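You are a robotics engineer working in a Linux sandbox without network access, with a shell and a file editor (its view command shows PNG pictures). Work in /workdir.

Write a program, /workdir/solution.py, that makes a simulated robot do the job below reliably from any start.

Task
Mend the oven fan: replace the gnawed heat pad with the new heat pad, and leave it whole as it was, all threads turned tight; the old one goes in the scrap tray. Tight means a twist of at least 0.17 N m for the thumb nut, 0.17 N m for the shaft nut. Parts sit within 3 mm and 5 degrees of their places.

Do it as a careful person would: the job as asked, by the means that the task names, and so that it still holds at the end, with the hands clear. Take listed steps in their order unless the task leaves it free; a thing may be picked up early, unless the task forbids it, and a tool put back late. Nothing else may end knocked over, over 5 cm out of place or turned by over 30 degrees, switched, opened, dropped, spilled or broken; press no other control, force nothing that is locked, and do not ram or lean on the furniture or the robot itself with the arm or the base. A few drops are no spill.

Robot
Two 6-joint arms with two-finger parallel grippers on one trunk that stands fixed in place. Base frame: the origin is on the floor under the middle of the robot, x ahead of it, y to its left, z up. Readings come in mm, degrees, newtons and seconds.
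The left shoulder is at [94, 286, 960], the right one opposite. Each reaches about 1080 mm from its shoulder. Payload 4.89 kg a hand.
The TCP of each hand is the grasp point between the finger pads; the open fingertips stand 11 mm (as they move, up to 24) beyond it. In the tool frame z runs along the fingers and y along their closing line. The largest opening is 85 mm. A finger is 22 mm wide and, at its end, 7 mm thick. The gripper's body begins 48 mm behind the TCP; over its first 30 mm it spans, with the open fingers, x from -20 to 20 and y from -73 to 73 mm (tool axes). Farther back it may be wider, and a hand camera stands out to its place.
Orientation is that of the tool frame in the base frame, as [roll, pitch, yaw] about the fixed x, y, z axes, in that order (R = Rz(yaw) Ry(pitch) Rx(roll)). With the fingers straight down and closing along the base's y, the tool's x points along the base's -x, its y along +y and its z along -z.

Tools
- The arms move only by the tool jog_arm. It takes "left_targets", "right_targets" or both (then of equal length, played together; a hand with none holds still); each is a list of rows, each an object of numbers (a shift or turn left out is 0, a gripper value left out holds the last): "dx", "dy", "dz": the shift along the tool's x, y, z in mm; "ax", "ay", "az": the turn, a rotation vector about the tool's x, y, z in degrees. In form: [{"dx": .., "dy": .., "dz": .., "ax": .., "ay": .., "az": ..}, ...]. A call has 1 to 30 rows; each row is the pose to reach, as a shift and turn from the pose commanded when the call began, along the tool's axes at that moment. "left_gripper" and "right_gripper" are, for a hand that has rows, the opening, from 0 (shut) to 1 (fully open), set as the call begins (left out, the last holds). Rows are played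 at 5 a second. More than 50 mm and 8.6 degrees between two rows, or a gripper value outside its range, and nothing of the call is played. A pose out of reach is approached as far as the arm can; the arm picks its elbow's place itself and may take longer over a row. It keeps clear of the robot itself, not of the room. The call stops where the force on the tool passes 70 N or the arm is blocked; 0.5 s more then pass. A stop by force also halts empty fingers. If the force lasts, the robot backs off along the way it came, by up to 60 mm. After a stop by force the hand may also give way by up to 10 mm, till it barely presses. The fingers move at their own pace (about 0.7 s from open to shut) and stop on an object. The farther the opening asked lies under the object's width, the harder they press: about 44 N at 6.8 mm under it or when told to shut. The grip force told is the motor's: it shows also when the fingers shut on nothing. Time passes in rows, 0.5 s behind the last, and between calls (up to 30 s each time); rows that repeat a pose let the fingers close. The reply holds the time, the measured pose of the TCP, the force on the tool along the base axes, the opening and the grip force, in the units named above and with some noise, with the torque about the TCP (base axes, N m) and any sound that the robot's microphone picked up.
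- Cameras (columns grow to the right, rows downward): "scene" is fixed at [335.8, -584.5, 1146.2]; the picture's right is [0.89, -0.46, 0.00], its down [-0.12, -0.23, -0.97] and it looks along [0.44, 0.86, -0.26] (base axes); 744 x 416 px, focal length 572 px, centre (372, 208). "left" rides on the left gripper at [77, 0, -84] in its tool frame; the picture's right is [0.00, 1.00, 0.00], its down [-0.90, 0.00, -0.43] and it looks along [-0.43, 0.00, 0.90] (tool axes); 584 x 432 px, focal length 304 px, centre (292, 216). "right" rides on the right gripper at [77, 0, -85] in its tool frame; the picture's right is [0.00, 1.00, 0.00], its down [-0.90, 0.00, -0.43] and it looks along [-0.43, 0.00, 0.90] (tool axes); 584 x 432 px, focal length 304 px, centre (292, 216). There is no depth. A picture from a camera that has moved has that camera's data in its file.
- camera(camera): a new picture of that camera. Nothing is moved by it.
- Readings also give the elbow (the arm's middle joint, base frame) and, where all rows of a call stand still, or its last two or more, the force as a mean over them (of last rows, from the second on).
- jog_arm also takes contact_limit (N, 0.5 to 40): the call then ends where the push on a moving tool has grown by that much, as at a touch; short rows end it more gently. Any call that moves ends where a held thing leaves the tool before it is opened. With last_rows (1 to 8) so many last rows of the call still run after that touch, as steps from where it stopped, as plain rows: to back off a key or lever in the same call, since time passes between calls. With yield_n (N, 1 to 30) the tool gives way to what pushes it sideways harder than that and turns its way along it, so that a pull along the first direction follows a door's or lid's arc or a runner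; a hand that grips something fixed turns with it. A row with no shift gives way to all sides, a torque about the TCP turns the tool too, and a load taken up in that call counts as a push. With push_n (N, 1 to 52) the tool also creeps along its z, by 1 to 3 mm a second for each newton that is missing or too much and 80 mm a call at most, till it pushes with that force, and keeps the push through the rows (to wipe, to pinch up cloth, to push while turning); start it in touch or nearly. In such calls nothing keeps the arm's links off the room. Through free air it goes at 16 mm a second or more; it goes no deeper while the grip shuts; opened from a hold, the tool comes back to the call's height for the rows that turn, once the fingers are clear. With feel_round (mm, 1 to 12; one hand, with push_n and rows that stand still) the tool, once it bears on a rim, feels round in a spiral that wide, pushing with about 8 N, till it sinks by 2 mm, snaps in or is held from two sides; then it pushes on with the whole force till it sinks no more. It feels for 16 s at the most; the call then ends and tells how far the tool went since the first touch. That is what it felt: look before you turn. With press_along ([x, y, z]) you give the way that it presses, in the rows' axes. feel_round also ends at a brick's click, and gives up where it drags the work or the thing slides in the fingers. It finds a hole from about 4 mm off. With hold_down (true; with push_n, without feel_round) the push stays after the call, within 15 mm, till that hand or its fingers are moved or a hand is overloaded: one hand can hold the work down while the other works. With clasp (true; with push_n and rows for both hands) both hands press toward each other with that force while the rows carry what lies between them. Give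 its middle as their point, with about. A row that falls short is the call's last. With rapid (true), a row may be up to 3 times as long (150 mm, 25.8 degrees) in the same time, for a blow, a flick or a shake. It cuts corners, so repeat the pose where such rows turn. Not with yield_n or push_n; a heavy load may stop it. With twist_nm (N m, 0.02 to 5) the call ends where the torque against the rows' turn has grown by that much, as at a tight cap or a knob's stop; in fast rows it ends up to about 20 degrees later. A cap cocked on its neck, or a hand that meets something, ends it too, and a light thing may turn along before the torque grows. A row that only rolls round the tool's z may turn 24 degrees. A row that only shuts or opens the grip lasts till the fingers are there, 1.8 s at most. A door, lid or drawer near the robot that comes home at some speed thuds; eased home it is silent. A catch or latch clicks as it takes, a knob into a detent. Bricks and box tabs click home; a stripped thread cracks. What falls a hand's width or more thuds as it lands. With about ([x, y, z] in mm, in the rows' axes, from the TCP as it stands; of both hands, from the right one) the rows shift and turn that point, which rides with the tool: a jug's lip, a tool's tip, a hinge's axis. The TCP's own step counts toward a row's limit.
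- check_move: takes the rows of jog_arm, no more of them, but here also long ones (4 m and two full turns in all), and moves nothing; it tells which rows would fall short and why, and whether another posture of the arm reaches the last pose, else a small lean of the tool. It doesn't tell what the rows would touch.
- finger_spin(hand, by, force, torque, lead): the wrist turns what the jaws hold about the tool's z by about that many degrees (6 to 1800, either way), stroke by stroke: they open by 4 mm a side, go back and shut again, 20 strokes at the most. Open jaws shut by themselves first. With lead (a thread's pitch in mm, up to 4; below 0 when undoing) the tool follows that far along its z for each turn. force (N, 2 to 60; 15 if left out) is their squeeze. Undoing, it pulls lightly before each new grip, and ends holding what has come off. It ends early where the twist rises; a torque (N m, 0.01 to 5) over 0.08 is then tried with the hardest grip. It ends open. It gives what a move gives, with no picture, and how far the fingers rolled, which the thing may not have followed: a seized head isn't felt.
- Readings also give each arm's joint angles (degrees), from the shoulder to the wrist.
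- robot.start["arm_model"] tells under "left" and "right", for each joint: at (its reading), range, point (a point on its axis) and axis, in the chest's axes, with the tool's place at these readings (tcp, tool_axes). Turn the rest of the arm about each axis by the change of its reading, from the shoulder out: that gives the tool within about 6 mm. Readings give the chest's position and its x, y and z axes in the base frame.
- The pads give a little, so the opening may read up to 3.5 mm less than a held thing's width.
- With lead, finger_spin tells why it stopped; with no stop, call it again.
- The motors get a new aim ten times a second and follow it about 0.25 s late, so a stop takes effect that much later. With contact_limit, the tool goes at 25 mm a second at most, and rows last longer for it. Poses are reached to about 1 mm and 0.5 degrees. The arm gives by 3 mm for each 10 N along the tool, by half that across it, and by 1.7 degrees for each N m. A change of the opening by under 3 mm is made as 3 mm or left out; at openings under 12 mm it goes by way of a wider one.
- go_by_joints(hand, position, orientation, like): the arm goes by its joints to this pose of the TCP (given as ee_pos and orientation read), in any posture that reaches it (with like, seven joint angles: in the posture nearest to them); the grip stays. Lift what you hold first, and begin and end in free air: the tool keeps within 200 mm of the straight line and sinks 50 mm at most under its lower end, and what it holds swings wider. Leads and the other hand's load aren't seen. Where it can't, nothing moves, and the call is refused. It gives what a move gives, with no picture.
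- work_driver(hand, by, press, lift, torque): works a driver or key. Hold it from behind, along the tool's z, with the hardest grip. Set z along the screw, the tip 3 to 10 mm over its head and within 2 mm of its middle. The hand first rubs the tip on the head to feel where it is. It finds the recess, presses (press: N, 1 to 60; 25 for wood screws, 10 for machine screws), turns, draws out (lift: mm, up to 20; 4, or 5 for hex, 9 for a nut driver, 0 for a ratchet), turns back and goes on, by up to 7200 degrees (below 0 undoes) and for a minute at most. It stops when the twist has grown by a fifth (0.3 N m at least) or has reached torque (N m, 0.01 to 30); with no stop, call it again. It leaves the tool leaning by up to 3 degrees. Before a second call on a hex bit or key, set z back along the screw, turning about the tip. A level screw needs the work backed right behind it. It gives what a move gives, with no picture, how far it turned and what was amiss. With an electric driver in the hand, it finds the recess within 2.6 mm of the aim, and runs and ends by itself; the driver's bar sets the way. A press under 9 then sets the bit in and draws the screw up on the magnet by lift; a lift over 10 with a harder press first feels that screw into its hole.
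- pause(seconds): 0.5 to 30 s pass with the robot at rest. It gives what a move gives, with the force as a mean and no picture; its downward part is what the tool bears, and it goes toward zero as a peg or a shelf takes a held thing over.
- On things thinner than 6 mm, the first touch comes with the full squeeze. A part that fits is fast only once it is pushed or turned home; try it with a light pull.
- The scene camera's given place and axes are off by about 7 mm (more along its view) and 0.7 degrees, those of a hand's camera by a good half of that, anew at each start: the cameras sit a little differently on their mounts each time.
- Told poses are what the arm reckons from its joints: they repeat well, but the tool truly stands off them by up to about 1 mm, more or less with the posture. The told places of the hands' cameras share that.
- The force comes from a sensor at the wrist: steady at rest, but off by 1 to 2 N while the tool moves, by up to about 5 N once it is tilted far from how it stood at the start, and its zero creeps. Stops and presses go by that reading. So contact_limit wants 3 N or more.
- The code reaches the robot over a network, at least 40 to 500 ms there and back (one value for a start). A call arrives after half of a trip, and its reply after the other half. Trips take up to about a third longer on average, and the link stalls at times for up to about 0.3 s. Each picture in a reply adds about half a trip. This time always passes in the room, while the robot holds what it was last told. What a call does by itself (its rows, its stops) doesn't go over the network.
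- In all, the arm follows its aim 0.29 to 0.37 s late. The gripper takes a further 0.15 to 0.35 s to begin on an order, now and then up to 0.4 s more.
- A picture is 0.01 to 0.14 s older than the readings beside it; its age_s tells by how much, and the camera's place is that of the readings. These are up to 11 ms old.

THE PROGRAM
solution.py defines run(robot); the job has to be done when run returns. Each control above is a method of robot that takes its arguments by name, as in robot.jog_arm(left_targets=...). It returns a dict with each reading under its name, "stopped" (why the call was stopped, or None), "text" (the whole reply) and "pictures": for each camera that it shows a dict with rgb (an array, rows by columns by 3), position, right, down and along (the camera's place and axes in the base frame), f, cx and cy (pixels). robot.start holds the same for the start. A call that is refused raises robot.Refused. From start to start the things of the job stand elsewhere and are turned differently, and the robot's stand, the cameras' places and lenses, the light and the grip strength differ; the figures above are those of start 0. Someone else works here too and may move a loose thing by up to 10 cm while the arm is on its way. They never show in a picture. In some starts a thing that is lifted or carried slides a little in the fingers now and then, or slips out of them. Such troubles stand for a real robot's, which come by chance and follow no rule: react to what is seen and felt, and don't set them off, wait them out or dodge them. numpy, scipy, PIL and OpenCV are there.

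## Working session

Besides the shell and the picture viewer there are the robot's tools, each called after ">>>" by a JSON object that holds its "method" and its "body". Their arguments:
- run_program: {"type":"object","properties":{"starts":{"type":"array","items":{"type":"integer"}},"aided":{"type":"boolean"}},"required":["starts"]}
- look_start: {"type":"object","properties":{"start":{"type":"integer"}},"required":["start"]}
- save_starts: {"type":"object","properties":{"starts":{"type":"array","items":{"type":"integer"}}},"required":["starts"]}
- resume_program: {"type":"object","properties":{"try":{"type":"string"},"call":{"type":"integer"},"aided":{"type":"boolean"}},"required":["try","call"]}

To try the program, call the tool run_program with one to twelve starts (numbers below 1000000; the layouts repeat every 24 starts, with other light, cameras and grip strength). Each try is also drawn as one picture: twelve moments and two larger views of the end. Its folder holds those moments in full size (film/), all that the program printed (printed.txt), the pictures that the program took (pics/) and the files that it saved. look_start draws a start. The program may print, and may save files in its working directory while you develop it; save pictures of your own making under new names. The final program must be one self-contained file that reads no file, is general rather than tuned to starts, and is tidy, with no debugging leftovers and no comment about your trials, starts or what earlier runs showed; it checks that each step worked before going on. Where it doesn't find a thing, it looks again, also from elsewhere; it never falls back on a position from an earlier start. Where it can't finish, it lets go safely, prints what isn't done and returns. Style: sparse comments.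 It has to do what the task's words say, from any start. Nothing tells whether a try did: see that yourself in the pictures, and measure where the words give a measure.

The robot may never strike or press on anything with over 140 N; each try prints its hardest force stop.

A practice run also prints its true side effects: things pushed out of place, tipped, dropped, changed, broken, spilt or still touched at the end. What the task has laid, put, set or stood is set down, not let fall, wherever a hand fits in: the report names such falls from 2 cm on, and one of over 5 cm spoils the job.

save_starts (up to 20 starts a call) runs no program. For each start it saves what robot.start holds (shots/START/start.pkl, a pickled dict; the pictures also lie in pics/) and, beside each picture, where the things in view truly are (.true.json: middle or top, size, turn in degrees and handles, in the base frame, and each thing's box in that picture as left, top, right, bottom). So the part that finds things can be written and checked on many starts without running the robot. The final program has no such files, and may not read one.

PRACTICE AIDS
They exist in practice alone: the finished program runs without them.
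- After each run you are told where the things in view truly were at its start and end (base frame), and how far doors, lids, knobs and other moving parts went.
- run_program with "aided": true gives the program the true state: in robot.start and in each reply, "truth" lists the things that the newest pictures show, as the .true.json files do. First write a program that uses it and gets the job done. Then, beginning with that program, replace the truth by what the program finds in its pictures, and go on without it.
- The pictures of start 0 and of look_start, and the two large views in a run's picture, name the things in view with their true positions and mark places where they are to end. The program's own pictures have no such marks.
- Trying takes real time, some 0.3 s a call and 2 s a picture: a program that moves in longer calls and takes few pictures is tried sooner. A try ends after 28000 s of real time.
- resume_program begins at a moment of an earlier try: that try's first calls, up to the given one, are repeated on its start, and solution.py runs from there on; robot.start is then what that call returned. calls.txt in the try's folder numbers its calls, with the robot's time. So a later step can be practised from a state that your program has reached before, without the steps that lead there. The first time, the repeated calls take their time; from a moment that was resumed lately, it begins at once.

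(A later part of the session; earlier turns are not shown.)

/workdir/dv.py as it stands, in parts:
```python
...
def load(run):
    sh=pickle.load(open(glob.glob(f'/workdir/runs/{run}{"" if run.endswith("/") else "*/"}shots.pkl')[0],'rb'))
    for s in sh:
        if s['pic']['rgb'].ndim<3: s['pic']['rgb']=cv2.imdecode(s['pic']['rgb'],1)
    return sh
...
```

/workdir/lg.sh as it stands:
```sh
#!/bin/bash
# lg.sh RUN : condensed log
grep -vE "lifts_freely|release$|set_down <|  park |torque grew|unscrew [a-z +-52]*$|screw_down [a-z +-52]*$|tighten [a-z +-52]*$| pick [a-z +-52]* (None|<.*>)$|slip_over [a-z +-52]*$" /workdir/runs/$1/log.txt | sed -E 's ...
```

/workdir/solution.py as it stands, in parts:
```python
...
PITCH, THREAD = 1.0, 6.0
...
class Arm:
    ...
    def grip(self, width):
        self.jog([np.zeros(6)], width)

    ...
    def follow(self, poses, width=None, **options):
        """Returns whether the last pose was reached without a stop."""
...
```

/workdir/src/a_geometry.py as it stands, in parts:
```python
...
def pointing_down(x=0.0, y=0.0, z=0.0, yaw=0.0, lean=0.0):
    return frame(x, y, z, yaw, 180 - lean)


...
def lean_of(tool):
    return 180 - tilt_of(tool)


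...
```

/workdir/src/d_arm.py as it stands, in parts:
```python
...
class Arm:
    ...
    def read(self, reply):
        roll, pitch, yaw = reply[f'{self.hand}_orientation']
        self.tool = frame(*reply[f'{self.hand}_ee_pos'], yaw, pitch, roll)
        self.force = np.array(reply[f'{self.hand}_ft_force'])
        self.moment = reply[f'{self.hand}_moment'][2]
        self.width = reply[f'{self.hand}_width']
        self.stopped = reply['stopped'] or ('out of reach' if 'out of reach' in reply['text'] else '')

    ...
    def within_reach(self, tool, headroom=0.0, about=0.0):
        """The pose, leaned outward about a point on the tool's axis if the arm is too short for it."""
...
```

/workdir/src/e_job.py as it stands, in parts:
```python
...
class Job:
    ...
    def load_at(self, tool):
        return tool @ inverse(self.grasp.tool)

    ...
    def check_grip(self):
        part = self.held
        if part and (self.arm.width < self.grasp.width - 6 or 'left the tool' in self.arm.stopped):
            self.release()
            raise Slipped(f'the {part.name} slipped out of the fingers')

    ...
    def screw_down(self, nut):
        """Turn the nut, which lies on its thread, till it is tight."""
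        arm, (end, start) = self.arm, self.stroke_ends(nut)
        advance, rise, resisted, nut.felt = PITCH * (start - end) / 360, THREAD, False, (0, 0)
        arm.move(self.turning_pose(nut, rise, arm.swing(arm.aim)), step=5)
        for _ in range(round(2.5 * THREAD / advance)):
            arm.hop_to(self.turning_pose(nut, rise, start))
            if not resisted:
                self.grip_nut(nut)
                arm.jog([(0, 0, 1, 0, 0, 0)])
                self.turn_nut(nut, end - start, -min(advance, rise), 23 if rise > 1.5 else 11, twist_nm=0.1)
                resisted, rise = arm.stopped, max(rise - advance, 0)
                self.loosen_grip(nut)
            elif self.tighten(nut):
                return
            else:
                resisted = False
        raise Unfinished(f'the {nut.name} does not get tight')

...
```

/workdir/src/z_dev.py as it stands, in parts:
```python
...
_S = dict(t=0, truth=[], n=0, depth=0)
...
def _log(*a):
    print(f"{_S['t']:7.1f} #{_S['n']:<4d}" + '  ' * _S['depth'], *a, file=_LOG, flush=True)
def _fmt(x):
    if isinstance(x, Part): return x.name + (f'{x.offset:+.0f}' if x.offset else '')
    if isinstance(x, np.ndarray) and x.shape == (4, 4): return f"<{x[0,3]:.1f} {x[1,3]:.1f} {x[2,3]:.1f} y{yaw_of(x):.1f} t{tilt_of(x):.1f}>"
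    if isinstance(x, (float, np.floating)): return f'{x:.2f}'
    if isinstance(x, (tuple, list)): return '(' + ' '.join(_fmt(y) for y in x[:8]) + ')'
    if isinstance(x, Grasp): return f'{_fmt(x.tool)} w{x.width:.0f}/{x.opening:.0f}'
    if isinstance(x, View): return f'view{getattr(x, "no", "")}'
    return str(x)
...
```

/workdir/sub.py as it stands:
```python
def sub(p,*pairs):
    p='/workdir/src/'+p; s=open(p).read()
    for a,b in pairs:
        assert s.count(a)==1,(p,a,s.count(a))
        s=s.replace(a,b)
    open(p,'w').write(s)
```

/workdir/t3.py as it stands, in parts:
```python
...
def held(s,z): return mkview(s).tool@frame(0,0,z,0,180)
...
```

```bash
cd /workdir; cat > t19.py <<'EOF'
from t9 import *
exec(open('src/e_job.py').read())
for k in range(24):
    class R: start=pickle.load(open(f'/workdir/shots/{k}/start.pkl','rb'))
    job=Job(R); T={}
    for f in glob.glob(f'shots/{k}/pics/*.true.json'):
        d=json.load(open(f)); d=d if isinstance(d,list) else d.get('things',d.get('truth'))
        for t in d: T.setdefault(t['name'],t)
    arm=job.arms[k==3]; out=[]
    for n in ('scrap tray','new heat pad','shaft nut'):
        if n in T:
            c=T[n].get('centre') or T[n].get('top'); tool=pointing_down(c[0],c[1],767 if n!='shaft nut' else 900)
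            out.append(f"{n} {c[:2]} lean {lean_of(arm.within_reach(tool,30,23)):.1f}")
    print(k,*out,sep=' | ')
EOF
python t19.py; grep -E "#(3[4-9][0-9]|4[0-5][0-9]) " runs/027_start51/moves.txt | grep -E "twist_nm|n=3 " | sed -E "s/'right_gripper': (0\.[0-9]{2})[0-9]*/g\1/" | cut -c1-200 | awk 'NR<14 || /twist/'
```

```text
0 | scrap tray [827.0, -40.0] lean 0.0 | new heat pad [715.0, 146.0] lean 0.0 | shaft nut [818.0, 247.0] lean 0.0
1 | scrap tray [780.0, 16.0] lean 0.0 | new heat pad [725.0, 221.0] lean 0.0 | shaft nut [818.0, 297.0] lean 0.0
2 | scrap tray [917.0, 48.0] lean 4.0 | new heat pad [739.0, 176.0] lean 0.0 | shaft nut [818.0, 297.0] lean 0.0
3 | scrap tray [827.0, -271.0] lean 0.0 | new heat pad [769.0, -121.0] lean 0.0 | shaft nut [894.0, -121.0] lean 0.0
4 | scrap tray [855.0, 86.0] lean 0.0 | new heat pad [682.0, 175.0] lean 0.0 | shaft nut [818.0, 347.0] lean 0.0
5 | scrap tray [854.0, 130.0] lean 0.0 | new heat pad [709.0, 42.0] lean 0.0 | shaft nut [818.0, 347.0] lean 0.0
6 | scrap tray [912.0, 83.0] lean 0.0 | new heat pad [727.0, -40.0] lean 0.0 | shaft nut [818.0, 247.0] lean 0.0
7 | scrap tray [955.0, 92.0] lean 8.0 | new heat pad [768.0, 264.0] lean 0.0 | shaft nut [868.0, 347.0] lean 0.0
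8 | scrap tray [887.0, 21.0] lean 0.5 | new heat pad [710.0, -12.0] lean 0.0 | shaft nut [818.0, 297.0] lean 0.0
9 | scrap tray [930.0, 77.0] lean 4.0 | new heat pad [800.0, 72.0] lean 0.0 | shaft nut [918.0, 347.0] lean 0.0
10 | scrap tray [814.0, 84.0] lean 0.0 | new heat pad [930.0, 418.0] lean 0.0 | shaft nut [868.0, 297.0] lean 0.0
11 | scrap tray [827.0, -45.0] lean 0.0 | new heat pad [708.0, 194.0] lean 0.0 | shaft nut [818.0, 247.0] lean 0.0
12 | scrap tray [929.0, 14.0] lean 9.5 | new heat pad [753.0, -6.0] lean 0.0 | shaft nut [868.0, 297.0] lean 0.0
13 | scrap tray [782.0, 49.0] lean 0.0 | new heat pad [756.0, 203.0] lean 0.0 | shaft nut [868.0, 297.0] lean 0.0
14 | scrap tray [871.0, 67.0] lean 0.0 | new heat pad [748.0, 147.0] lean 0.0 | shaft nut [818.0, 297.0] lean 0.0
15 | scrap tray [917.0, -23.0] lean 10.5 | new heat pad [726.0, 141.0] lean 0.0 | shaft nut [818.0, 247.0] lean 0.0
16 | scrap tray [750.0, 67.0] lean 0.0 | new heat pad [704.0, 316.0] lean 0.0 | shaft nut [818.0, 347.0] lean 0.0
17 | scrap tray [748.0, 69.0] lean 0.0 | new heat pad [712.0, 283.0] lean 0.0 | shaft nut [818.0, 347.0] lean 0.0
18 | scrap tray [931.0, -8.0] lean 12.0 | new heat pad [756.0, 77.0] lean 0.0 | shaft nut [868.0, 247.0] lean 0.0
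19 | scrap tray [992.0, 115.0] lean 14.5 | new heat pad [796.0, 186.0] lean 0.0 | shaft nut [918.0, 347.0] lean 0.0
20 | scrap tray [888.0, -19.0] lean 4.5 | new heat pad [697.0, 168.0] lean 0.0 | shaft nut [818.0, 247.0] lean 0.0
21 | scrap tray [899.0, 123.0] lean 0.0 | new heat pad [723.0, 146.0] lean 0.0 | shaft nut [818.0, 347.0] lean 0.0
22 | scrap tray [906.0, 80.0] lean 0.0 | new heat pad [725.0, 19.0] lean 0.0 | shaft nut [818.0, 297.0] lean 0.0
23 | scrap tray [823.0, 42.0] lean 0.0 | new heat pad [763.0, 271.0] lean 0.0 | shaft nut [868.0, 297.0] lean 0.0
  728.3 #350 jog_arm n=11 [  0.     0.     0.68   0.     0.   246.  ] {'twist_nm': 0.1} [929.4, -84.1, 860.8] [174.3, -0.5, 97.1] [0.9, 0.9, 0.6] [-0.03, 0.35, 0.05] 23.6 
  740.9 #355 jog_arm n=11 [  0.     0.     0.68   0.     0.   246.  ] {'twist_nm': 0.1} [929.4, -84.4, 860.0] [174.1, -0.6, 97.0] [1.5, -1.5, 0.7] [-0.17, 0.3, 0.02] 25.5 
  753.2 #360 jog_arm n=11 [  0.     0.     0.68   0.     0.   246.  ] {'twist_nm': 0.1} [929.2, -84.6, 859.3] [173.9, -0.7, 96.9] [3.2, -2.9, 2.2] [-0.17, 0.36, 0.03] 23.6 
  764.3 #365 jog_arm n=11 [  0.     0.     0.68   0.     0.   246.  ] {'twist_nm': 0.1} [929.8, -84.5, 858.8] [175.9, 4.7, 148.4] [0.5, 0.9, 0.3] [-0.11, 0.07, 0.0] 25.1 stopped in row 11 (right hand)
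  772.1 #369 jog_arm n=3 [0. 0. 0. 0. 0. 8.] {} [929.6, -84.0, 859.3] [-177.1, -5.6, -24.0] [5.1, 3.6, -0.2] [-0.21, -0.01, 0.03] 24.7 
  773.5 #370 jog_arm n=3 [0. 0. 0. 0. 0. 8.] {} [929.5, -84.1, 859.4] [-176.3, -5.0, -31.9] [7.4, 4.1, 0.4] [-0.31, 0.15, 0.03] 25.1 
  774.9 #371 jog_arm n=3 [0. 0. 0. 0. 0. 8.] {} [929.5, -84.1, 859.4] [-175.7, -4.2, -40.1] [5.7, 2.1, -0.1] [-0.14, 0.28, 0.0] 25.1 
  776.2 #372 jog_arm n=3 [0. 0. 0. 0. 0. 8.] {} [929.5, -84.1, 859.4] [-175.2, -3.6, -48.2] [6.8, 1.9, 0.5] [-0.09, 0.37, 0.03] 25.1 
  777.6 #373 jog_arm n=3 [0. 0. 0. 0. 0. 8.] {} [929.3, -84.1, 859.5] [-174.6, -3.0, -56.1] [5.2, 2.5, 0.6] [-0.21, 0.34, 0.03] 25.1 
  778.9 #374 jog_arm n=3 [0. 0. 0. 0. 0. 8.] {} [929.3, -84.1, 859.5] [-174.3, -2.1, -64.1] [4.7, 2.4, 0.5] [-0.13, 0.23, 0.02] 25.1 
  780.3 #375 jog_arm n=3 [0. 0. 0. 0. 0. 8.] {} [929.3, -84.2, 859.5] [-174.1, -1.0, -72.3] [3.8, 1.4, 0.9] [-0.08, 0.19, 0.02] 25.1 
  781.6 #376 jog_arm n=3 [0. 0. 0. 0. 0. 8.] {} [929.3, -84.3, 859.4] [-173.9, -0.1, -79.9] [2.6, 1.4, 0.1] [-0.05, 0.07, 0.02] 25.1 
  783.0 #377 jog_arm n=3 [0. 0. 0. 0. 0. 8.] {} [929.2, -84.3, 859.4] [-173.9, 0.7, -88.0] [2.4, 1.7, 0.9] [-0.16, 0.16, 0.04] 25.1 
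  804.7 #390 jog_arm n=11 [  0.     0.     0.68   0.     0.   246.  ] {'twist_nm': 0.1} [929.5, -83.7, 857.2] [174.2, 0.2, 97.9] [4.8, 4.6, 0.8] [-0.11, 0.2, 0.04] 23.9 
  817.0 #395 jog_arm n=11 [  0.     0.     0.68   0.     0.   246.  ] {'twist_nm': 0.1} [929.6, -84.0, 857.2] [177.2, 5.1, 153.1] [0.2, -0.3, 1.1] [-0.05, 0.02, -0.01] 25.1 stopped in row 10 (right ha
  858.5 #421 jog_arm n=11 [  0.     0.     0.68   0.     0.   246.  ] {'twist_nm': 0.1} [929.5, -84.4, 857.1] [174.8, 1.7, 121.7] [2.5, 0.8, 1.3] [0.01, 0.12, -0.01] 23.6 stopped in row 11 (right hand
  899.7 #446 jog_arm n=23 [  0.     0.     0.68   0.     0.   246.  ] {'twist_nm': 0.1} [929.7, -84.2, 858.3] [-176.2, 4.3, -124.3] [1.1, 0.0, 0.4] [0.23, 0.16, -0.11] 23.2 stopped in row 11 (right ha
```

```bash
cd /workdir; python - <<'EOF'
from sub import sub
sub('e_job.py',("round(2.5 * THREAD / advance)","round(4 * THREAD / advance)"))
EOF
cat > src/y_inject.py <<'EOF'

# ---- injected drops (development only) ----
_travel = Job.travel
_DROPS = {}
def _travel2(self, goal, width=None):
    arm = self.arm
    if 'rng' not in _DROPS: _DROPS['rng'] = np.random.default_rng(int(abs(self.arms[0].home[:3, 3] @ (1000, 100, 10) + self.arms[1].home[:3, 3] @ (7, 70, 700))) + SEED)
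    rng = _DROPS['rng']
    if self.held:
        route = self.route(goal, arm.width)
        key = self.held, _S.get('phase')
        if len(route) > 7 and key not in _DROPS and rng.random() < CHANCE.get(self.held.name, 0.35):
            _DROPS[key] = True
            k = rng.integers(1, len(route) - 4)
            arm.follow(route[:k])
            w = self.grasp.width
            _log('INJECT', self.held.name, _fmt(self.load_at(arm.tool)))
            arm.follow([route[k - 1]] + route[k:k + 3], w + 12)
            arm.grip(w - 12)
            self.check_grip()
    return _travel(self, goal, width)
Job.travel = _travel2
_persist = Job.persist
def _persist2(self, step, part):
    _S['phase'] = step.__name__ + str(self.scene.old_pad.fitted)
    return _persist(self, step, part)
Job.persist = _persist2
SEED, CHANCE = 0, {'impeller': 0.2}
EOF
cat > build.sh <<'EOF'
#!/bin/bash
cd /workdir; cat src/[a-e]_*.py > solution.py
if [ "$1" != final ]; then cat src/z_dev.py >> solution.py; fi
if [ "$1" == inject ]; then cat src/y_inject.py >> solution.py; fi
python -m py_compile solution.py && wc -l solution.py
EOF
./build.sh inject
```

```text
1775 solution.py
```

>>> {"method": "run_program", "body": {"starts": [24,25,26,28,29,30,31,32], "aided": true}}

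```text
start 24: the program ran to its end; ended at 1622 s after 684 calls; force stops 0; side effects: none; picture: runs/028_start24/film.png
truly, at the start (base frame, mm): new heat pad middle [715.0, 146.0, 746.0], turned 67.0 degrees; clamp plate middle [818.0, 247.0, 831.0], turned -90.0 degrees; fan impeller middle [818.0, 247.0, 859.0], turned -90.0 degrees; thumb nut middle [818.0, 195.0, 833.0], turned -90.0 degrees; shaft nut middle [818.0, 247.0, 877.0], turned -90.0 degrees; gnawed heat pad middle [818.0, 247.0, 816.0], turned -90.0 degrees; scrap tray top [827.0, -40.0, 744.0], turned -90.0 degrees; scrap tray middle [827.0, -40.0, 752.0], turned -90.0 degrees
truly, at the end (base frame, mm): new heat pad middle [818.0, 247.0, 816.0], turned 90.0 degrees; clamp plate middle [818.0, 247.0, 831.0], turned -90.0 degrees; fan impeller middle [818.0, 246.0, 859.0], turned -135.0 degrees; thumb nut middle [818.0, 195.0, 833.0], turned 129.0 degrees; shaft nut middle [818.0, 247.0, 877.0], turned 119.0 degrees; gnawed heat pad middle [824.0, -41.0, 750.0], turned -91.0 degrees; scrap tray top [827.0, -40.0, 744.0], turned -90.0 degrees
The heat pad is replaced and the fan is whole again.

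start 25: the program ran to its end; ended at 1264 s after 555 calls; force stops 0; side effects: none; picture: runs/028_start25/film.png
truly, at the start (base frame, mm): new heat pad middle [725.0, 221.0, 746.0], turned 113.0 degrees; clamp plate middle [818.0, 297.0, 831.0], turned -90.0 degrees; fan impeller middle [818.0, 297.0, 859.0], turned -90.0 degrees; thumb nut middle [818.0, 349.0, 833.0], turned -90.0 degrees; thumb nut middle [818.0, 245.0, 833.0], turned -90.0 degrees; shaft nut middle [818.0, 297.0, 877.0], turned -90.0 degrees; gnawed heat pad middle [818.0, 297.0, 816.0], turned -90.0 degrees; scrap tray top [780.0, 16.0, 744.0], turned -67.0 degrees; scrap tray middle [780.0, 16.0, 752.0], turned -67.0 degrees
truly, at the end (base frame, mm): new heat pad middle [819.0, 297.0, 816.0], turned 90.0 degrees; clamp plate middle [818.0, 296.0, 831.0], turned -90.0 degrees; fan impeller middle [818.0, 297.0, 859.0], turned -45.0 degrees; thumb nut middle [818.0, 245.0, 833.0], turned 154.0 degrees; shaft nut middle [818.0, 297.0, 877.0], turned 117.0 degrees; gnawed heat pad middle [781.0, 15.0, 750.0], turned -67.0 degrees; scrap tray top [780.0, 16.0, 744.0], turned -67.0 degrees; scrap tray middle [780.0, 16.0, 752.0], turned -67.0 degrees
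The heat pad is replaced and the fan is whole again.

start 26: the program ran to its end; ended at 1503 s after 595 calls; force stops 0; side effects: none; picture: runs/028_start26/film.png
truly, at the start (base frame, mm): new heat pad middle [739.0, 176.0, 746.0], turned 160.0 degrees; clamp plate middle [818.0, 297.0, 831.0], turned -90.0 degrees; fan impeller middle [818.0, 297.0, 859.0], turned -90.0 degrees; thumb nut middle [818.0, 349.0, 833.0], turned -90.0 degrees; thumb nut middle [818.0, 245.0, 833.0], turned -90.0 degrees; shaft nut middle [818.0, 297.0, 877.0], turned -90.0 degrees; gnawed heat pad middle [818.0, 297.0, 816.0], turned -90.0 degrees; scrap tray top [917.0, 48.0, 744.0], turned -97.0 degrees
truly, at the end (base frame, mm): new heat pad middle [818.0, 297.0, 816.0], turned 90.0 degrees; clamp plate middle [819.0, 296.0, 831.0], turned -90.0 degrees; fan impeller middle [818.0, 297.0, 859.0], turned -90.0 degrees; thumb nut middle [818.0, 245.0, 833.0], turned 158.0 degrees; shaft nut middle [818.0, 297.0, 877.0], turned 116.0 degrees; gnawed heat pad middle [916.0, 58.0, 750.0], turned -97.0 degrees
The heat pad is replaced and the fan is whole again.

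start 28: the program ran to its end; ended at 1200 s after 512 calls; force stops 0; side effects: none; picture: runs/028_start28/film.png
truly, at the start (base frame, mm): new heat pad middle [682.0, 175.0, 746.0], turned 84.0 degrees; clamp plate middle [818.0, 347.0, 831.0], turned -90.0 degrees; fan impeller middle [818.0, 347.0, 859.0], turned -90.0 degrees; thumb nut middle [818.0, 399.0, 833.0], turned -90.0 degrees; thumb nut middle [818.0, 295.0, 833.0], turned -90.0 degrees; shaft nut middle [818.0, 347.0, 877.0], turned -90.0 degrees; gnawed heat pad middle [818.0, 347.0, 816.0], turned -90.0 degrees; scrap tray top [855.0, 86.0, 744.0], turned -117.0 degrees
truly, at the end (base frame, mm): new heat pad middle [818.0, 346.0, 816.0], turned 90.0 degrees; clamp plate middle [818.0, 347.0, 831.0], turned -90.0 degrees; fan impeller middle [819.0, 347.0, 859.0], turned -90.0 degrees; thumb nut middle [818.0, 295.0, 833.0], turned 152.0 degrees; shaft nut middle [818.0, 347.0, 877.0], turned 95.0 degrees; gnawed heat pad middle [853.0, 86.0, 750.0], turned -117.0 degrees; scrap tray top [855.0, 85.0, 744.0], turned -117.0 degrees; scrap tray middle [855.0, 85.0, 752.0], turned -117.0 degrees
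The heat pad is replaced and the fan is whole again.

start 29: the program ran to its end; ended at 627 s after 274 calls; force stops 0; side effects: fan pad old is still touched; picture: runs/028_start29/film.png
truly, at the start (base frame, mm): new heat pad middle [709.0, 42.0, 746.0], turned 53.0 degrees; clamp plate middle [818.0, 347.0, 831.0], turned -90.0 degrees; fan impeller middle [818.0, 347.0, 859.0], turned -90.0 degrees; thumb nut middle [818.0, 399.0, 833.0], turned -90.0 degrees; thumb nut middle [818.0, 295.0, 833.0], turned -90.0 degrees; shaft nut middle [818.0, 347.0, 877.0], turned -90.0 degrees; gnawed heat pad middle [818.0, 347.0, 816.0], turned -90.0 degrees; scrap tray top [854.0, 130.0, 744.0], turned -85.0 degrees
truly, at the end (base frame, mm): new heat pad middle [709.0, 42.0, 746.0], turned 53.0 degrees; clamp plate middle [666.0, 350.0, 748.0], turned -90.0 degrees; fan impeller middle [728.0, 511.0, 749.0], turned -90.0 degrees; thumb nut middle [849.0, 563.0, 747.0], turned 150.0 degrees; thumb nut middle [728.0, 174.0, 747.0], turned 98.0 degrees; shaft nut middle [728.0, 242.0, 749.0], turned 134.0 degrees; gnawed heat pad middle [762.0, 423.0, 869.0], turned -41.0 degrees; scrap tray top [855.0, 129.0, 744.0], turned -85.0 degrees; oven fan leaflet middle [1079.0, 302.0, 873.0], turned -78.0 degrees; scrap tray middle [855.0, 129.0, 752.0], turned -85.0 degrees
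Stopped: the gnawed pad could not be put down. Not done: put the gnawed pad in the tray; fit the new pad; fit the clamp plate; fit the thumb nut; fit the thumb nut; fit the impeller; fit the shaft nut.
The hand could not be cleared: the gnawed pad could not be put down.

start 30: the program ran to its end; ended at 907 s after 378 calls; force stops 0; side effects: scrap tray tipped; picture: runs/028_start30/film.png
truly, at the start (base frame, mm): new heat pad middle [727.0, -40.0, 746.0], turned 40.0 degrees; clamp plate middle [818.0, 247.0, 831.0], turned -90.0 degrees; fan impeller middle [818.0, 247.0, 859.0], turned -90.0 degrees; thumb nut middle [818.0, 299.0, 833.0], turned -90.0 degrees; thumb nut middle [818.0, 195.0, 833.0], turned -90.0 degrees; shaft nut middle [818.0, 247.0, 877.0], turned -90.0 degrees; gnawed heat pad middle [818.0, 247.0, 816.0], turned -90.0 degrees; scrap tray top [912.0, 83.0, 744.0], turned -98.0 degrees
truly, at the end (base frame, mm): new heat pad middle [727.0, -40.0, 746.0], turned 40.0 degrees; clamp plate middle [706.0, 267.0, 748.0], turned -91.0 degrees; fan impeller middle [923.0, 398.0, 749.0], turned -60.0 degrees; thumb nut middle [757.0, 403.0, 747.0], turned 135.0 degrees; thumb nut middle [757.0, 165.0, 747.0], turned 166.0 degrees; shaft nut middle [772.0, 97.0, 749.0], turned 90.0 degrees; gnawed heat pad middle [684.0, 67.0, 746.0], turned 68.0 degrees; scrap tray top [111.0, 401.0, 21.0], turned -8.0 degrees
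Stopped: the scrap tray is not to be seen. Not done: put the gnawed pad in the tray; fit the new pad; fit the clamp plate; fit the thumb nut; fit the thumb nut; fit the impeller; fit the shaft nut.

start 31: the program ran to its end; ended at 1257 s after 564 calls; force stops 0; side effects: none; picture: runs/028_start31/film.png
truly, at the start (base frame, mm): new heat pad middle [768.0, 264.0, 746.0], turned -77.0 degrees; clamp plate middle [868.0, 347.0, 831.0], turned -90.0 degrees; fan impeller middle [868.0, 347.0, 859.0], turned -90.0 degrees; thumb nut middle [868.0, 399.0, 833.0], turned -90.0 degrees; thumb nut middle [868.0, 295.0, 833.0], turned -90.0 degrees; shaft nut middle [868.0, 347.0, 877.0], turned -90.0 degrees; gnawed heat pad middle [868.0, 347.0, 816.0], turned -90.0 degrees; scrap tray top [955.0, 92.0, 744.0], turned -96.0 degrees
truly, at the end (base frame, mm): new heat pad middle [869.0, 346.0, 816.0], turned -90.0 degrees; clamp plate middle [868.0, 346.0, 831.0], turned -90.0 degrees; fan impeller middle [868.0, 347.0, 859.0], turned -90.0 degrees; thumb nut middle [868.0, 295.0, 833.0], turned 133.0 degrees; shaft nut middle [868.0, 347.0, 877.0], turned 111.0 degrees; gnawed heat pad middle [953.0, 100.0, 750.0], turned -96.0 degrees
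The heat pad is replaced and the fan is whole again.

start 32: the program ran to its end; ended at 1168 s after 540 calls; force stops 0; side effects: none; picture: runs/028_start32/film.png
truly, at the start (base frame, mm): new heat pad middle [710.0, -12.0, 746.0], turned -46.0 degrees; clamp plate middle [818.0, 297.0, 831.0], turned -90.0 degrees; fan impeller middle [818.0, 297.0, 859.0], turned -90.0 degrees; thumb nut middle [818.0, 349.0, 833.0], turned -90.0 degrees; thumb nut middle [818.0, 245.0, 833.0], turned -90.0 degrees; shaft nut middle [818.0, 297.0, 877.0], turned -90.0 degrees; gnawed heat pad middle [818.0, 297.0, 816.0], turned -90.0 degrees; scrap tray top [887.0, 20.0, 744.0], turned -111.0 degrees
truly, at the end (base frame, mm): new heat pad middle [817.0, 296.0, 816.0], turned -90.0 degrees; clamp plate middle [818.0, 298.0, 831.0], turned -90.0 degrees; fan impeller middle [818.0, 297.0, 859.0], turned -90.0 degrees; thumb nut middle [818.0, 245.0, 833.0], turned 129.0 degrees; shaft nut middle [818.0, 297.0, 877.0], turned 59.0 degrees; gnawed heat pad middle [885.0, 21.0, 750.0], turned -111.0 degrees
The heat pad is replaced and the fan is whole again.
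```

```bash
cd /workdir; grep -h -c INJECT runs/028_start*/log.txt | tr '\n' ' '; echo; ./lg.sh 028_start29 200 | grep -A60 "scrap gnawed" | head -70
```

```text
5 4 4 2 2 4 4 1 
 486.5 #217 scrap gnawed pad
 486.5 #217 choose_grasp gnawed pad None () -> <0 -0 23.3 y0 t180> w54/74 
 490.4 #219 locate view42 gnawed pad -> True <818.7 347.1 810.1 y89.8 t0> 1.04 T[818, 347, 816] y-90 t0
 494.6 #221 locate view43 gnawed pad -> True <818.7 347 810.1 y89.8 t0> 1.07 T[818, 347, 816] y-90 t0
 498.4 #223 locate view44 gnawed pad -> True <818.9 347.1 810.1 y89.9 t0> 1.05 T[818, 347, 816] y-90 t0
 501 #225 take gnawed pad <820.2 346.9 810.1 y89.4 t0> 54 -> None [ -0.29 -0.82 -22.42 0.1 -0.1 -0.08] w54.1 T[819, 346, 817] y-91 t0
 504.9 #226 lay_in_tray gnawed pad
 504.9 #226 carry 158 high 13 rows, swing 85 108
 506.4 #227 INJECT gnawed pad <815.2 328.5 890.3 y90 t0>
 510.9 #230 lay_in_tray RAISED Slipped('the gnawed pad slipped out of the fingers')
 510.9 #230 scrap RAISED Slipped('the gnawed pad slipped out of the fingers')
 510.9 #230 search gnawed pad
 527.9 #237 identify (view46 view47 view48) gnawed pad <801.6 272.5 898 y91.6 t0> -> True <743 267.6 751.5 y139 t24.9> 0.90 T[744, 269, 757] y-41 t155
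 545.9 #245 identify (view49 view50 view51 view52) gnawed pad <743 267.6 751.5 y139 t24.9> -> True <743.3 267.7 751.2 y139.1 t24.6> 0.96 T[744, 269, 757] y-41 t155
 545.9 #245 scrap gnawed pad
 545.9 #245 choose_grasp gnawed pad None () -> <53.4 -0 28.3 y180 t150> w54/74 
 558.3 #247 locate view53 gnawed pad -> True <742.8 268.5 751.2 y139 t24.6> 1.16 T[744, 269, 757] y-41 t155
 561.6 #249 locate view54 gnawed pad -> True <742.7 268.5 751.2 y138.9 t24.6> 1.13 T[744, 269, 757] y-41 t155
 564.5 #251 locate view55 gnawed pad -> True <742.7 268.5 751.2 y138.9 t24.6> 1.08 T[744, 269, 757] y-41 t155
 566.2 #253 take gnawed pad <743.3 269.2 751.2 y138.4 t24.6> 54 -> None [ 32.47 0.88 -51.24 46.99 0.48 173.36] w54.1 T[745, 269, 757] y-41 t156
 567.8 #254 choose_spot gnawed pad () -> <728.7 662.3 740.1 y-162 t0> 
 567.8 #254 carry 112 high 30 rows, swing -53 -14
 567.8 #254 carry 112 high 30 rows, swing -53 -14
 572.5 #255 >> the left forearm leant on something, up to 43 N | stopped in row 16 (left hand): the arm was blocked (forearm on something outside); the commanded pos [684.7, 549.2, 844.7] [1.3, 0.3, 2
 574.4 #256 >> the left forearm leant on something, up to 46 N [696.6, 435.8, 875.7] [1.8, 1.2, 2] [0.09, 0.26, -0.2] 54.1
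 574.4 #256 set_down RAISED Blocked('the arm was stopped on its way (stopped in row 16 (left hand): the arm was blocked (forearm on something outside); the commanded pose is now the measured one)')
 574.4 #256 choose_spot gnawed pad (<677.9 644.3 767.9 y18.5 t149.7>) -> <803.7 662.3 740.1 y-160.4 t0> 
 574.4 #256 carry 111 high 24 rows, swing -64 -9
 574.4 #256 carry 111 high 24 rows, swing -64 -9
 579 #257 >> the left forearm leant on something, up to 62 N | stopped in row 10 (left hand): the arm was blocked (forearm on something outside); the commanded pos [725.1, 530.2, 855.1] [1.5, 1.4, 2.5
 580.9 #258 set_down RAISED Blocked('the arm was stopped on its way (stopped in row 10 (left hand): the arm was blocked (forearm on something outside); the commanded pose is now the measured one)')
 580.9 #258 choose_spot gnawed pad (<677.9 644.3 767.9 y18.5 t149.7> <753.4 642.9 767.9 y20 t149.7>) -> <938.7 647.3 740.1 y-99.8 t0> 
 580.9 #258 carry 111 high 34 rows, swing -65 65
 580.9 #258 carry 111 high 34 rows, swing -65 65
 585.2 #259 >> the left forearm leant on something, up to 56 N | stopped in row 11 (left hand): the arm was blocked; the commanded pose is now the measured one [832.4, 530.9, 857.8] [1.5, 0.4, 1.8] [0
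 587.1 #260 set_down RAISED Blocked('the arm was stopped on its way (stopped in row 11 (left hand): the arm was blocked; the commanded pose is now the measured one)')
 587.1 #260 choose_spot gnawed pad (<677.9 644.3 767.9 y18.5 t149.7> <753.4 642.9 767.9 y20 t149.7> <931 594 767.9 y80.7 t149.7>) -> <878.7 692.3 740.1 y-130.1 t0> 
 587.1 #260 carry 111 high 27 rows, swing -65 25
 587.1 #260 carry 111 high 27 rows, swing -65 25
 590.9 #261 >> the left forearm leant on something, up to 40 N | stopped in row 8 (left hand): the arm was blocked; the commanded pose is now the measured one [773.2, 535.6, 863.9] [1.5, 1.3, 1.9] [0.
 592.8 #262 >> the left forearm leant on something, up to 44 N [728.2, 466.2, 890.9] [2, 1.1, 2.1] [0.12, 0.28, -0.19] 54.1
 592.8 #262 set_down RAISED Blocked('the arm was stopped on its way (stopped in row 8 (left hand): the arm was blocked; the commanded pose is now the measured one)')
 592.8 #262 choose_spot gnawed pad (<677.9 644.3 767.9 y18.5 t149.7> <753.4 642.9 767.9 y20 t149.7> <931 594 767.9 y80.7 t149.7> <845.1 650.2 767.9 y50.3 t149.7>) -> <758.7 662.3 740.1 y-40 t0> 
 592.8 #262 carry 111 high 37 rows, swing -65 126
 592.8 #262 carry 111 high 37 rows, swing -65 126
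 596.7 #263 >> the left forearm leant on something, up to 44 N | stopped in row 8 (left hand): the arm was blocked; the commanded pose is now the measured one [760.7, 537.6, 861.9] [1.6, 1.2, 1.9] [0.
 598.6 #264 >> the left forearm leant on something, up to 4 N [727.3, 466.2, 891.2] [2, 1.2, 1.8] [0.09, 0.28, -0.21] 54.1
 598.6 #264 set_down RAISED Blocked('the arm was stopped on its way (stopped in row 8 (left hand): the arm was blocked; the commanded pose is now the measured one)')
 598.6 #264 scrap RAISED Unfinished('the gnawed pad could not be put down')
 598.6 #264 withdraw
 598.6 #264 choose_spot gnawed pad () -> <728.7 662.3 740.1 y-159.9 t0> 
 598.6 #264 carry 111 high 22 rows, swing -65 -12
 598.6 #264 carry 111 high 22 rows, swing -65 -12
 601.5 #265 >> the left forearm leant on something, up to 38 N | stopped in row 8 (left hand): the arm was blocked (forearm on something outside); the commanded pose [705.6, 544.8, 861.4] [1.7, 0.6, 1
 603.4 #266 set_down RAISED Blocked('the arm was stopped on its way (stopped in row 8 (left hand): the arm was blocked (forearm on something outside); the commanded pose is now the measured one)')
 603.4 #266 choose_spot gnawed pad (<678.6 642.5 767.9 y20.5 t149.7>) -> <803.7 662.3 740.1 y-160.1 t0> 
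 603.4 #266 carry 111 high 22 rows, swing -65 -8
 603.4 #266 carry 111 high 22 rows, swing -65 -8
 606.8 #267 >> the left forearm leant on something, up to 54 N | stopped in row 7 (left hand): the arm was blocked (forearm on something outside); the commanded pose [738.6, 540, 863.5] [1.2, 0.7, 2.5
 608.7 #268 >> the left forearm leant on something, up to 7 N [727.1, 466.6, 891.4] [1.9, 1, 1.7] [0.12, 0.26, -0.19] 54.1
 608.7 #268 set_down RAISED Blocked('the arm was stopped on its way (stopped in row 7 (left hand): the arm was blocked (forearm on something outside); the commanded pose is now the measured one)')
 608.7 #268 choose_spot gnawed pad (<678.6 642.5 767.9 y20.5 t149.7> <753.5 642.7 767.9 y20.3 t149.7>) -> <938.7 647.3 740.1 y-100.3 t0> 
 608.7 #268 carry 111 high 33 rows, swing -65 64
 608.7 #268 carry 111 high 33 rows, swing -65 64
 612.7 #269 >> the left forearm leant on something, up to 53 N | stopped in row 10 (left hand): the arm was blocked; the commanded pose is now the measured one [828.2, 528.8, 855.4] [1.2, 0.7, 2.5] [0
 614.6 #270 set_down RAISED Blocked('the arm was stopped on its way (stopped in row 10 (left hand): the arm was blocked; the commanded pose is now the measured one)')
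 614.6 #270 choose_spot gnawed pad (<678.6 642.5 767.9 y20.5 t149.7> <753.5 642.7 767.9 y20.3 t149.7> <930.5 594 767.9 y80.2 t149.7>) -> <878.7 692.3 740.1 y-129.9 t0> 
 614.6 #270 carry 112 high 28 rows, swing -65 26
 614.6 #270 carry 112 high 28 rows, swing -65 26
 618.6 #271 >> the left forearm leant on something, up to 39 N | stopped in row 9 (left hand): the arm was blocked; the commanded pose is now the measured one [773.1, 535.1, 863.3] [1.8, 1.1, 1.9] [0.
```

```bash
cd /workdir; ./lg.sh 028_start30 200 | grep -A60 "scrap gnawed" | head -60
```

```text
 563.1 #239 scrap gnawed pad
 563.1 #239 choose_grasp gnawed pad None () -> <0 0 23.3 y180 t180> w54/74 
 573.6 #241 locate view52 gnawed pad -> True <817.5 247.5 810.6 y90.1 t0> 1.10 T[818, 247, 816] y-90 t0
 577.9 #243 locate view53 gnawed pad -> True <817.6 247.3 810.6 y90.2 t0> 1.00 T[818, 247, 816] y-90 t0
 581.9 #245 locate view54 gnawed pad -> True <817.1 247.1 810.6 y90.1 t0> 1.02 T[818, 247, 816] y-90 t0
 584.8 #247 take gnawed pad <816.5 247.1 810.6 y90.4 t0> 54 -> None [ 0.17 -0.97 -23.29 -0.16 -0. 179.86] w54.1 T[818, 247, 817] y-90 t0
 588.7 #248 lay_in_tray gnawed pad
 588.7 #248 carry 157 high 11 rows, swing -87 -83
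 590.4 #249 INJECT gnawed pad <818.2 209.5 894.4 y88.4 t0.1>
 594.9 #252 lay_in_tray RAISED Slipped('the gnawed pad slipped out of the fingers')
 594.9 #252 scrap RAISED Slipped('the gnawed pad slipped out of the fingers')
 594.9 #252 search gnawed pad
 607.1 #258 identify (view56 view57 view58) gnawed pad <819.7 152.7 884.2 y85.4 t0> -> True <814.3 76.7 740.6 y88.5 t0> 1.07 T[815, 76, 746] y-91 t0
 625.6 #266 identify (view59 view60 view61 view62) gnawed pad <814.3 76.7 740.6 y88.5 t0> -> True <814.2 76.5 740.6 y88.5 t0> 1.05 T[815, 76, 746] y-91 t0
 625.6 #266 scrap gnawed pad
 625.6 #266 choose_grasp gnawed pad None () -> <-0 -0 23.3 y180 t180> w54/74 
 635.5 #268 locate view63 gnawed pad -> True <814.2 76.3 740.6 y88.5 t0> 1.11 T[815, 76, 746] y-91 t0
 639.8 #270 locate view64 gnawed pad -> True <814.4 76.4 740.6 y88.5 t0> 1.08 T[815, 76, 746] y-91 t0
 644.9 #274 locate view65 gnawed pad -> True <814.2 76.5 740.6 y88.5 t0> 1.10 T[815, 76, 746] y-91 t0
 644.9 #274 search gnawed pad
 658.6 #280 identify (view66 view67 view68) gnawed pad <814.2 76.5 740.6 y88.5 t0> -> True <814.2 76.5 740.6 y88.6 t0> 1.07 T[815, 76, 746] y-91 t0
 676.9 #288 identify (view69 view70 view71 view72) gnawed pad <814.2 76.5 740.6 y88.6 t0> -> True <814.2 76.5 740.6 y88.5 t0> 1.07 T[815, 76, 746] y-91 t0
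 676.9 #288 choose_grasp gnawed pad None (<814.2 76.5 763.9 y-91.5 t180>) -> <-0 0 23.3 y0 t180> w54/74 
 692.9 #291 locate view73 gnawed pad -> True <814.3 76.2 740.6 y88.5 t0> 1.07 T[815, 76, 746] y-91 t0
 697.2 #293 locate view74 gnawed pad -> True <814.3 76.1 740.6 y88.5 t0> 1.06 T[815, 76, 746] y-91 t0
 702.4 #297 locate view75 gnawed pad -> True <814.3 76.2 740.6 y88.5 t0> 1.08 T[815, 76, 746] y-91 t0
 702.4 #297 search gnawed pad
 721.5 #304 identify (view76 view77 view78) gnawed pad <814.3 76.2 740.6 y88.5 t0> -> True <814.3 76.5 740.6 y88.6 t0> 1.06 T[815, 76, 746] y-91 t0
 739.7 #312 identify (view79 view80 view81 view82) gnawed pad <814.3 76.5 740.6 y88.6 t0> -> True <814.2 76.4 740.6 y88.5 t0> 1.06 T[815, 76, 746] y-91 t0
 739.7 #312 choose_grasp gnawed pad None (<814.2 76.5 763.9 y-91.5 t180> <814.2 76.5 763.9 y88.5 t180>) -> <-44 0 23.3 y180 t180> w54/74 
 750.5 #314 locate view83 gnawed pad -> True <814.3 76.6 740.6 y88.5 t0> 1.07 T[815, 76, 746] y-91 t0
 754.7 #316 locate view84 gnawed pad -> True <814 76.7 740.6 y88.5 t0> 1.08 T[815, 76, 746] y-91 t0
 758.5 #318 locate view85 gnawed pad -> True <814 76.7 740.6 y88.5 t0> 1.04 T[815, 76, 746] y-91 t0
 765.4 #320 take gnawed pad <811.2 77.2 740.6 y88.6 t0> 54 -> None [ -44.21 -2.45 -24.34 -0.31 0.16 -179.61] w57.1 T[812, 77, 747] y-91 t0
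 767.5 #321 lay_in_tray gnawed pad
 767.5 #321 carry 104 high 6 rows, swing -73 -81
 767.5 #321 carry 104 high 6 rows, swing -73 -81
 769.7 #323 locate view87 scrap tray -> False <911.3 85.2 740.6 y83 t0> 0.00 T[911, 103, 856] y-97 t0
 769.7 #323 choose_spot gnawed pad () -> <682.2 82.2 740.6 y83 t0> 
 769.7 #323 carry 104 high 9 rows, swing -81 -76
 769.7 #323 carry 104 high 9 rows, swing -81 -76
 774 #325 check_hold -> True [-43.83 -2.62 -19.49 13.87 3.33 179.14] <682.5 82.5 784.1 y82.2 t9.3> T[684, 82, 792] y-98 t10
 777.9 #328 carry 199 high 9 rows, swing -78 -64
 777.9 #328 carry 199 high 9 rows, swing -78 -64
 780.8 #330 carry 199 high 24 rows, swing -64 64
 780.8 #330 carry 199 high 24 rows, swing -64 64
 787.2 #332 choose_spot gnawed pad (<679.3 42 766.7 y-96.5 t170.9>) -> <682.2 67.2 740.6 y-110.7 t0> 
 787.2 #332 carry 199 high 11 rows, swing 64 88
 787.2 #332 carry 199 high 11 rows, swing 64 88
 792.3 #334 check_hold -> True [ -44.06 -1.96 -10.29 -32.98 -5.2 -175.89] <681.4 66.1 786.9 y-109.2 t12.6> T[682, 68, 795] y70 t15
 799.3 #338 >> heard: thud [690.9, 80.1, 824.4] [0.5, -0.5, 0.2] [0, 0.04, 0.03] 68.3
 799.3 #339 locate view92 gnawed pad -> True <683 66.4 740.6 y-111.9 t0> 1.10 T[684, 67, 746] y68 t0
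 799.3 #340 locate view93 scrap tray -> False <911.3 85.2 740.6 y83 t0> 0.00 
 799.3 #340 search scrap tray
 818.8 #347 identify (view94 view95 view96) scrap tray <911.3 85.2 740.6 y83 t0> -> False <911.3 85.2 740.6 y83 t0> 0.05 
 838.2 #354 identify (view97 view98 view99) scrap tray <817.2 247.2 740.6 y-2.9 t180> -> False <911.3 85.2 740.6 y83 t0> 0.05 
 858.2 #361 identify (view100 view101 view102) scrap tray <757.6 60 740.6 y-2.9 t180> -> False <911.3 85.2 740.6 y83 t0> 0.05 
 877.7 #368 identify (view103 view104 view105) scrap tray <776.9 439.5 740.6 y-2.9 t180> -> False <911.3 85.2 740.6 y83 t0> 0.05 
 898.6 #375 identify (view106 view107 view108) scrap tray <750.4 -79.8 740.6 y-2.9 t180> -> False <911.3 85.2 740.6 y83 t0> 0.05 
 898.6 #375 search RAISED Unfinished('the scrap tray is not to be seen')
```

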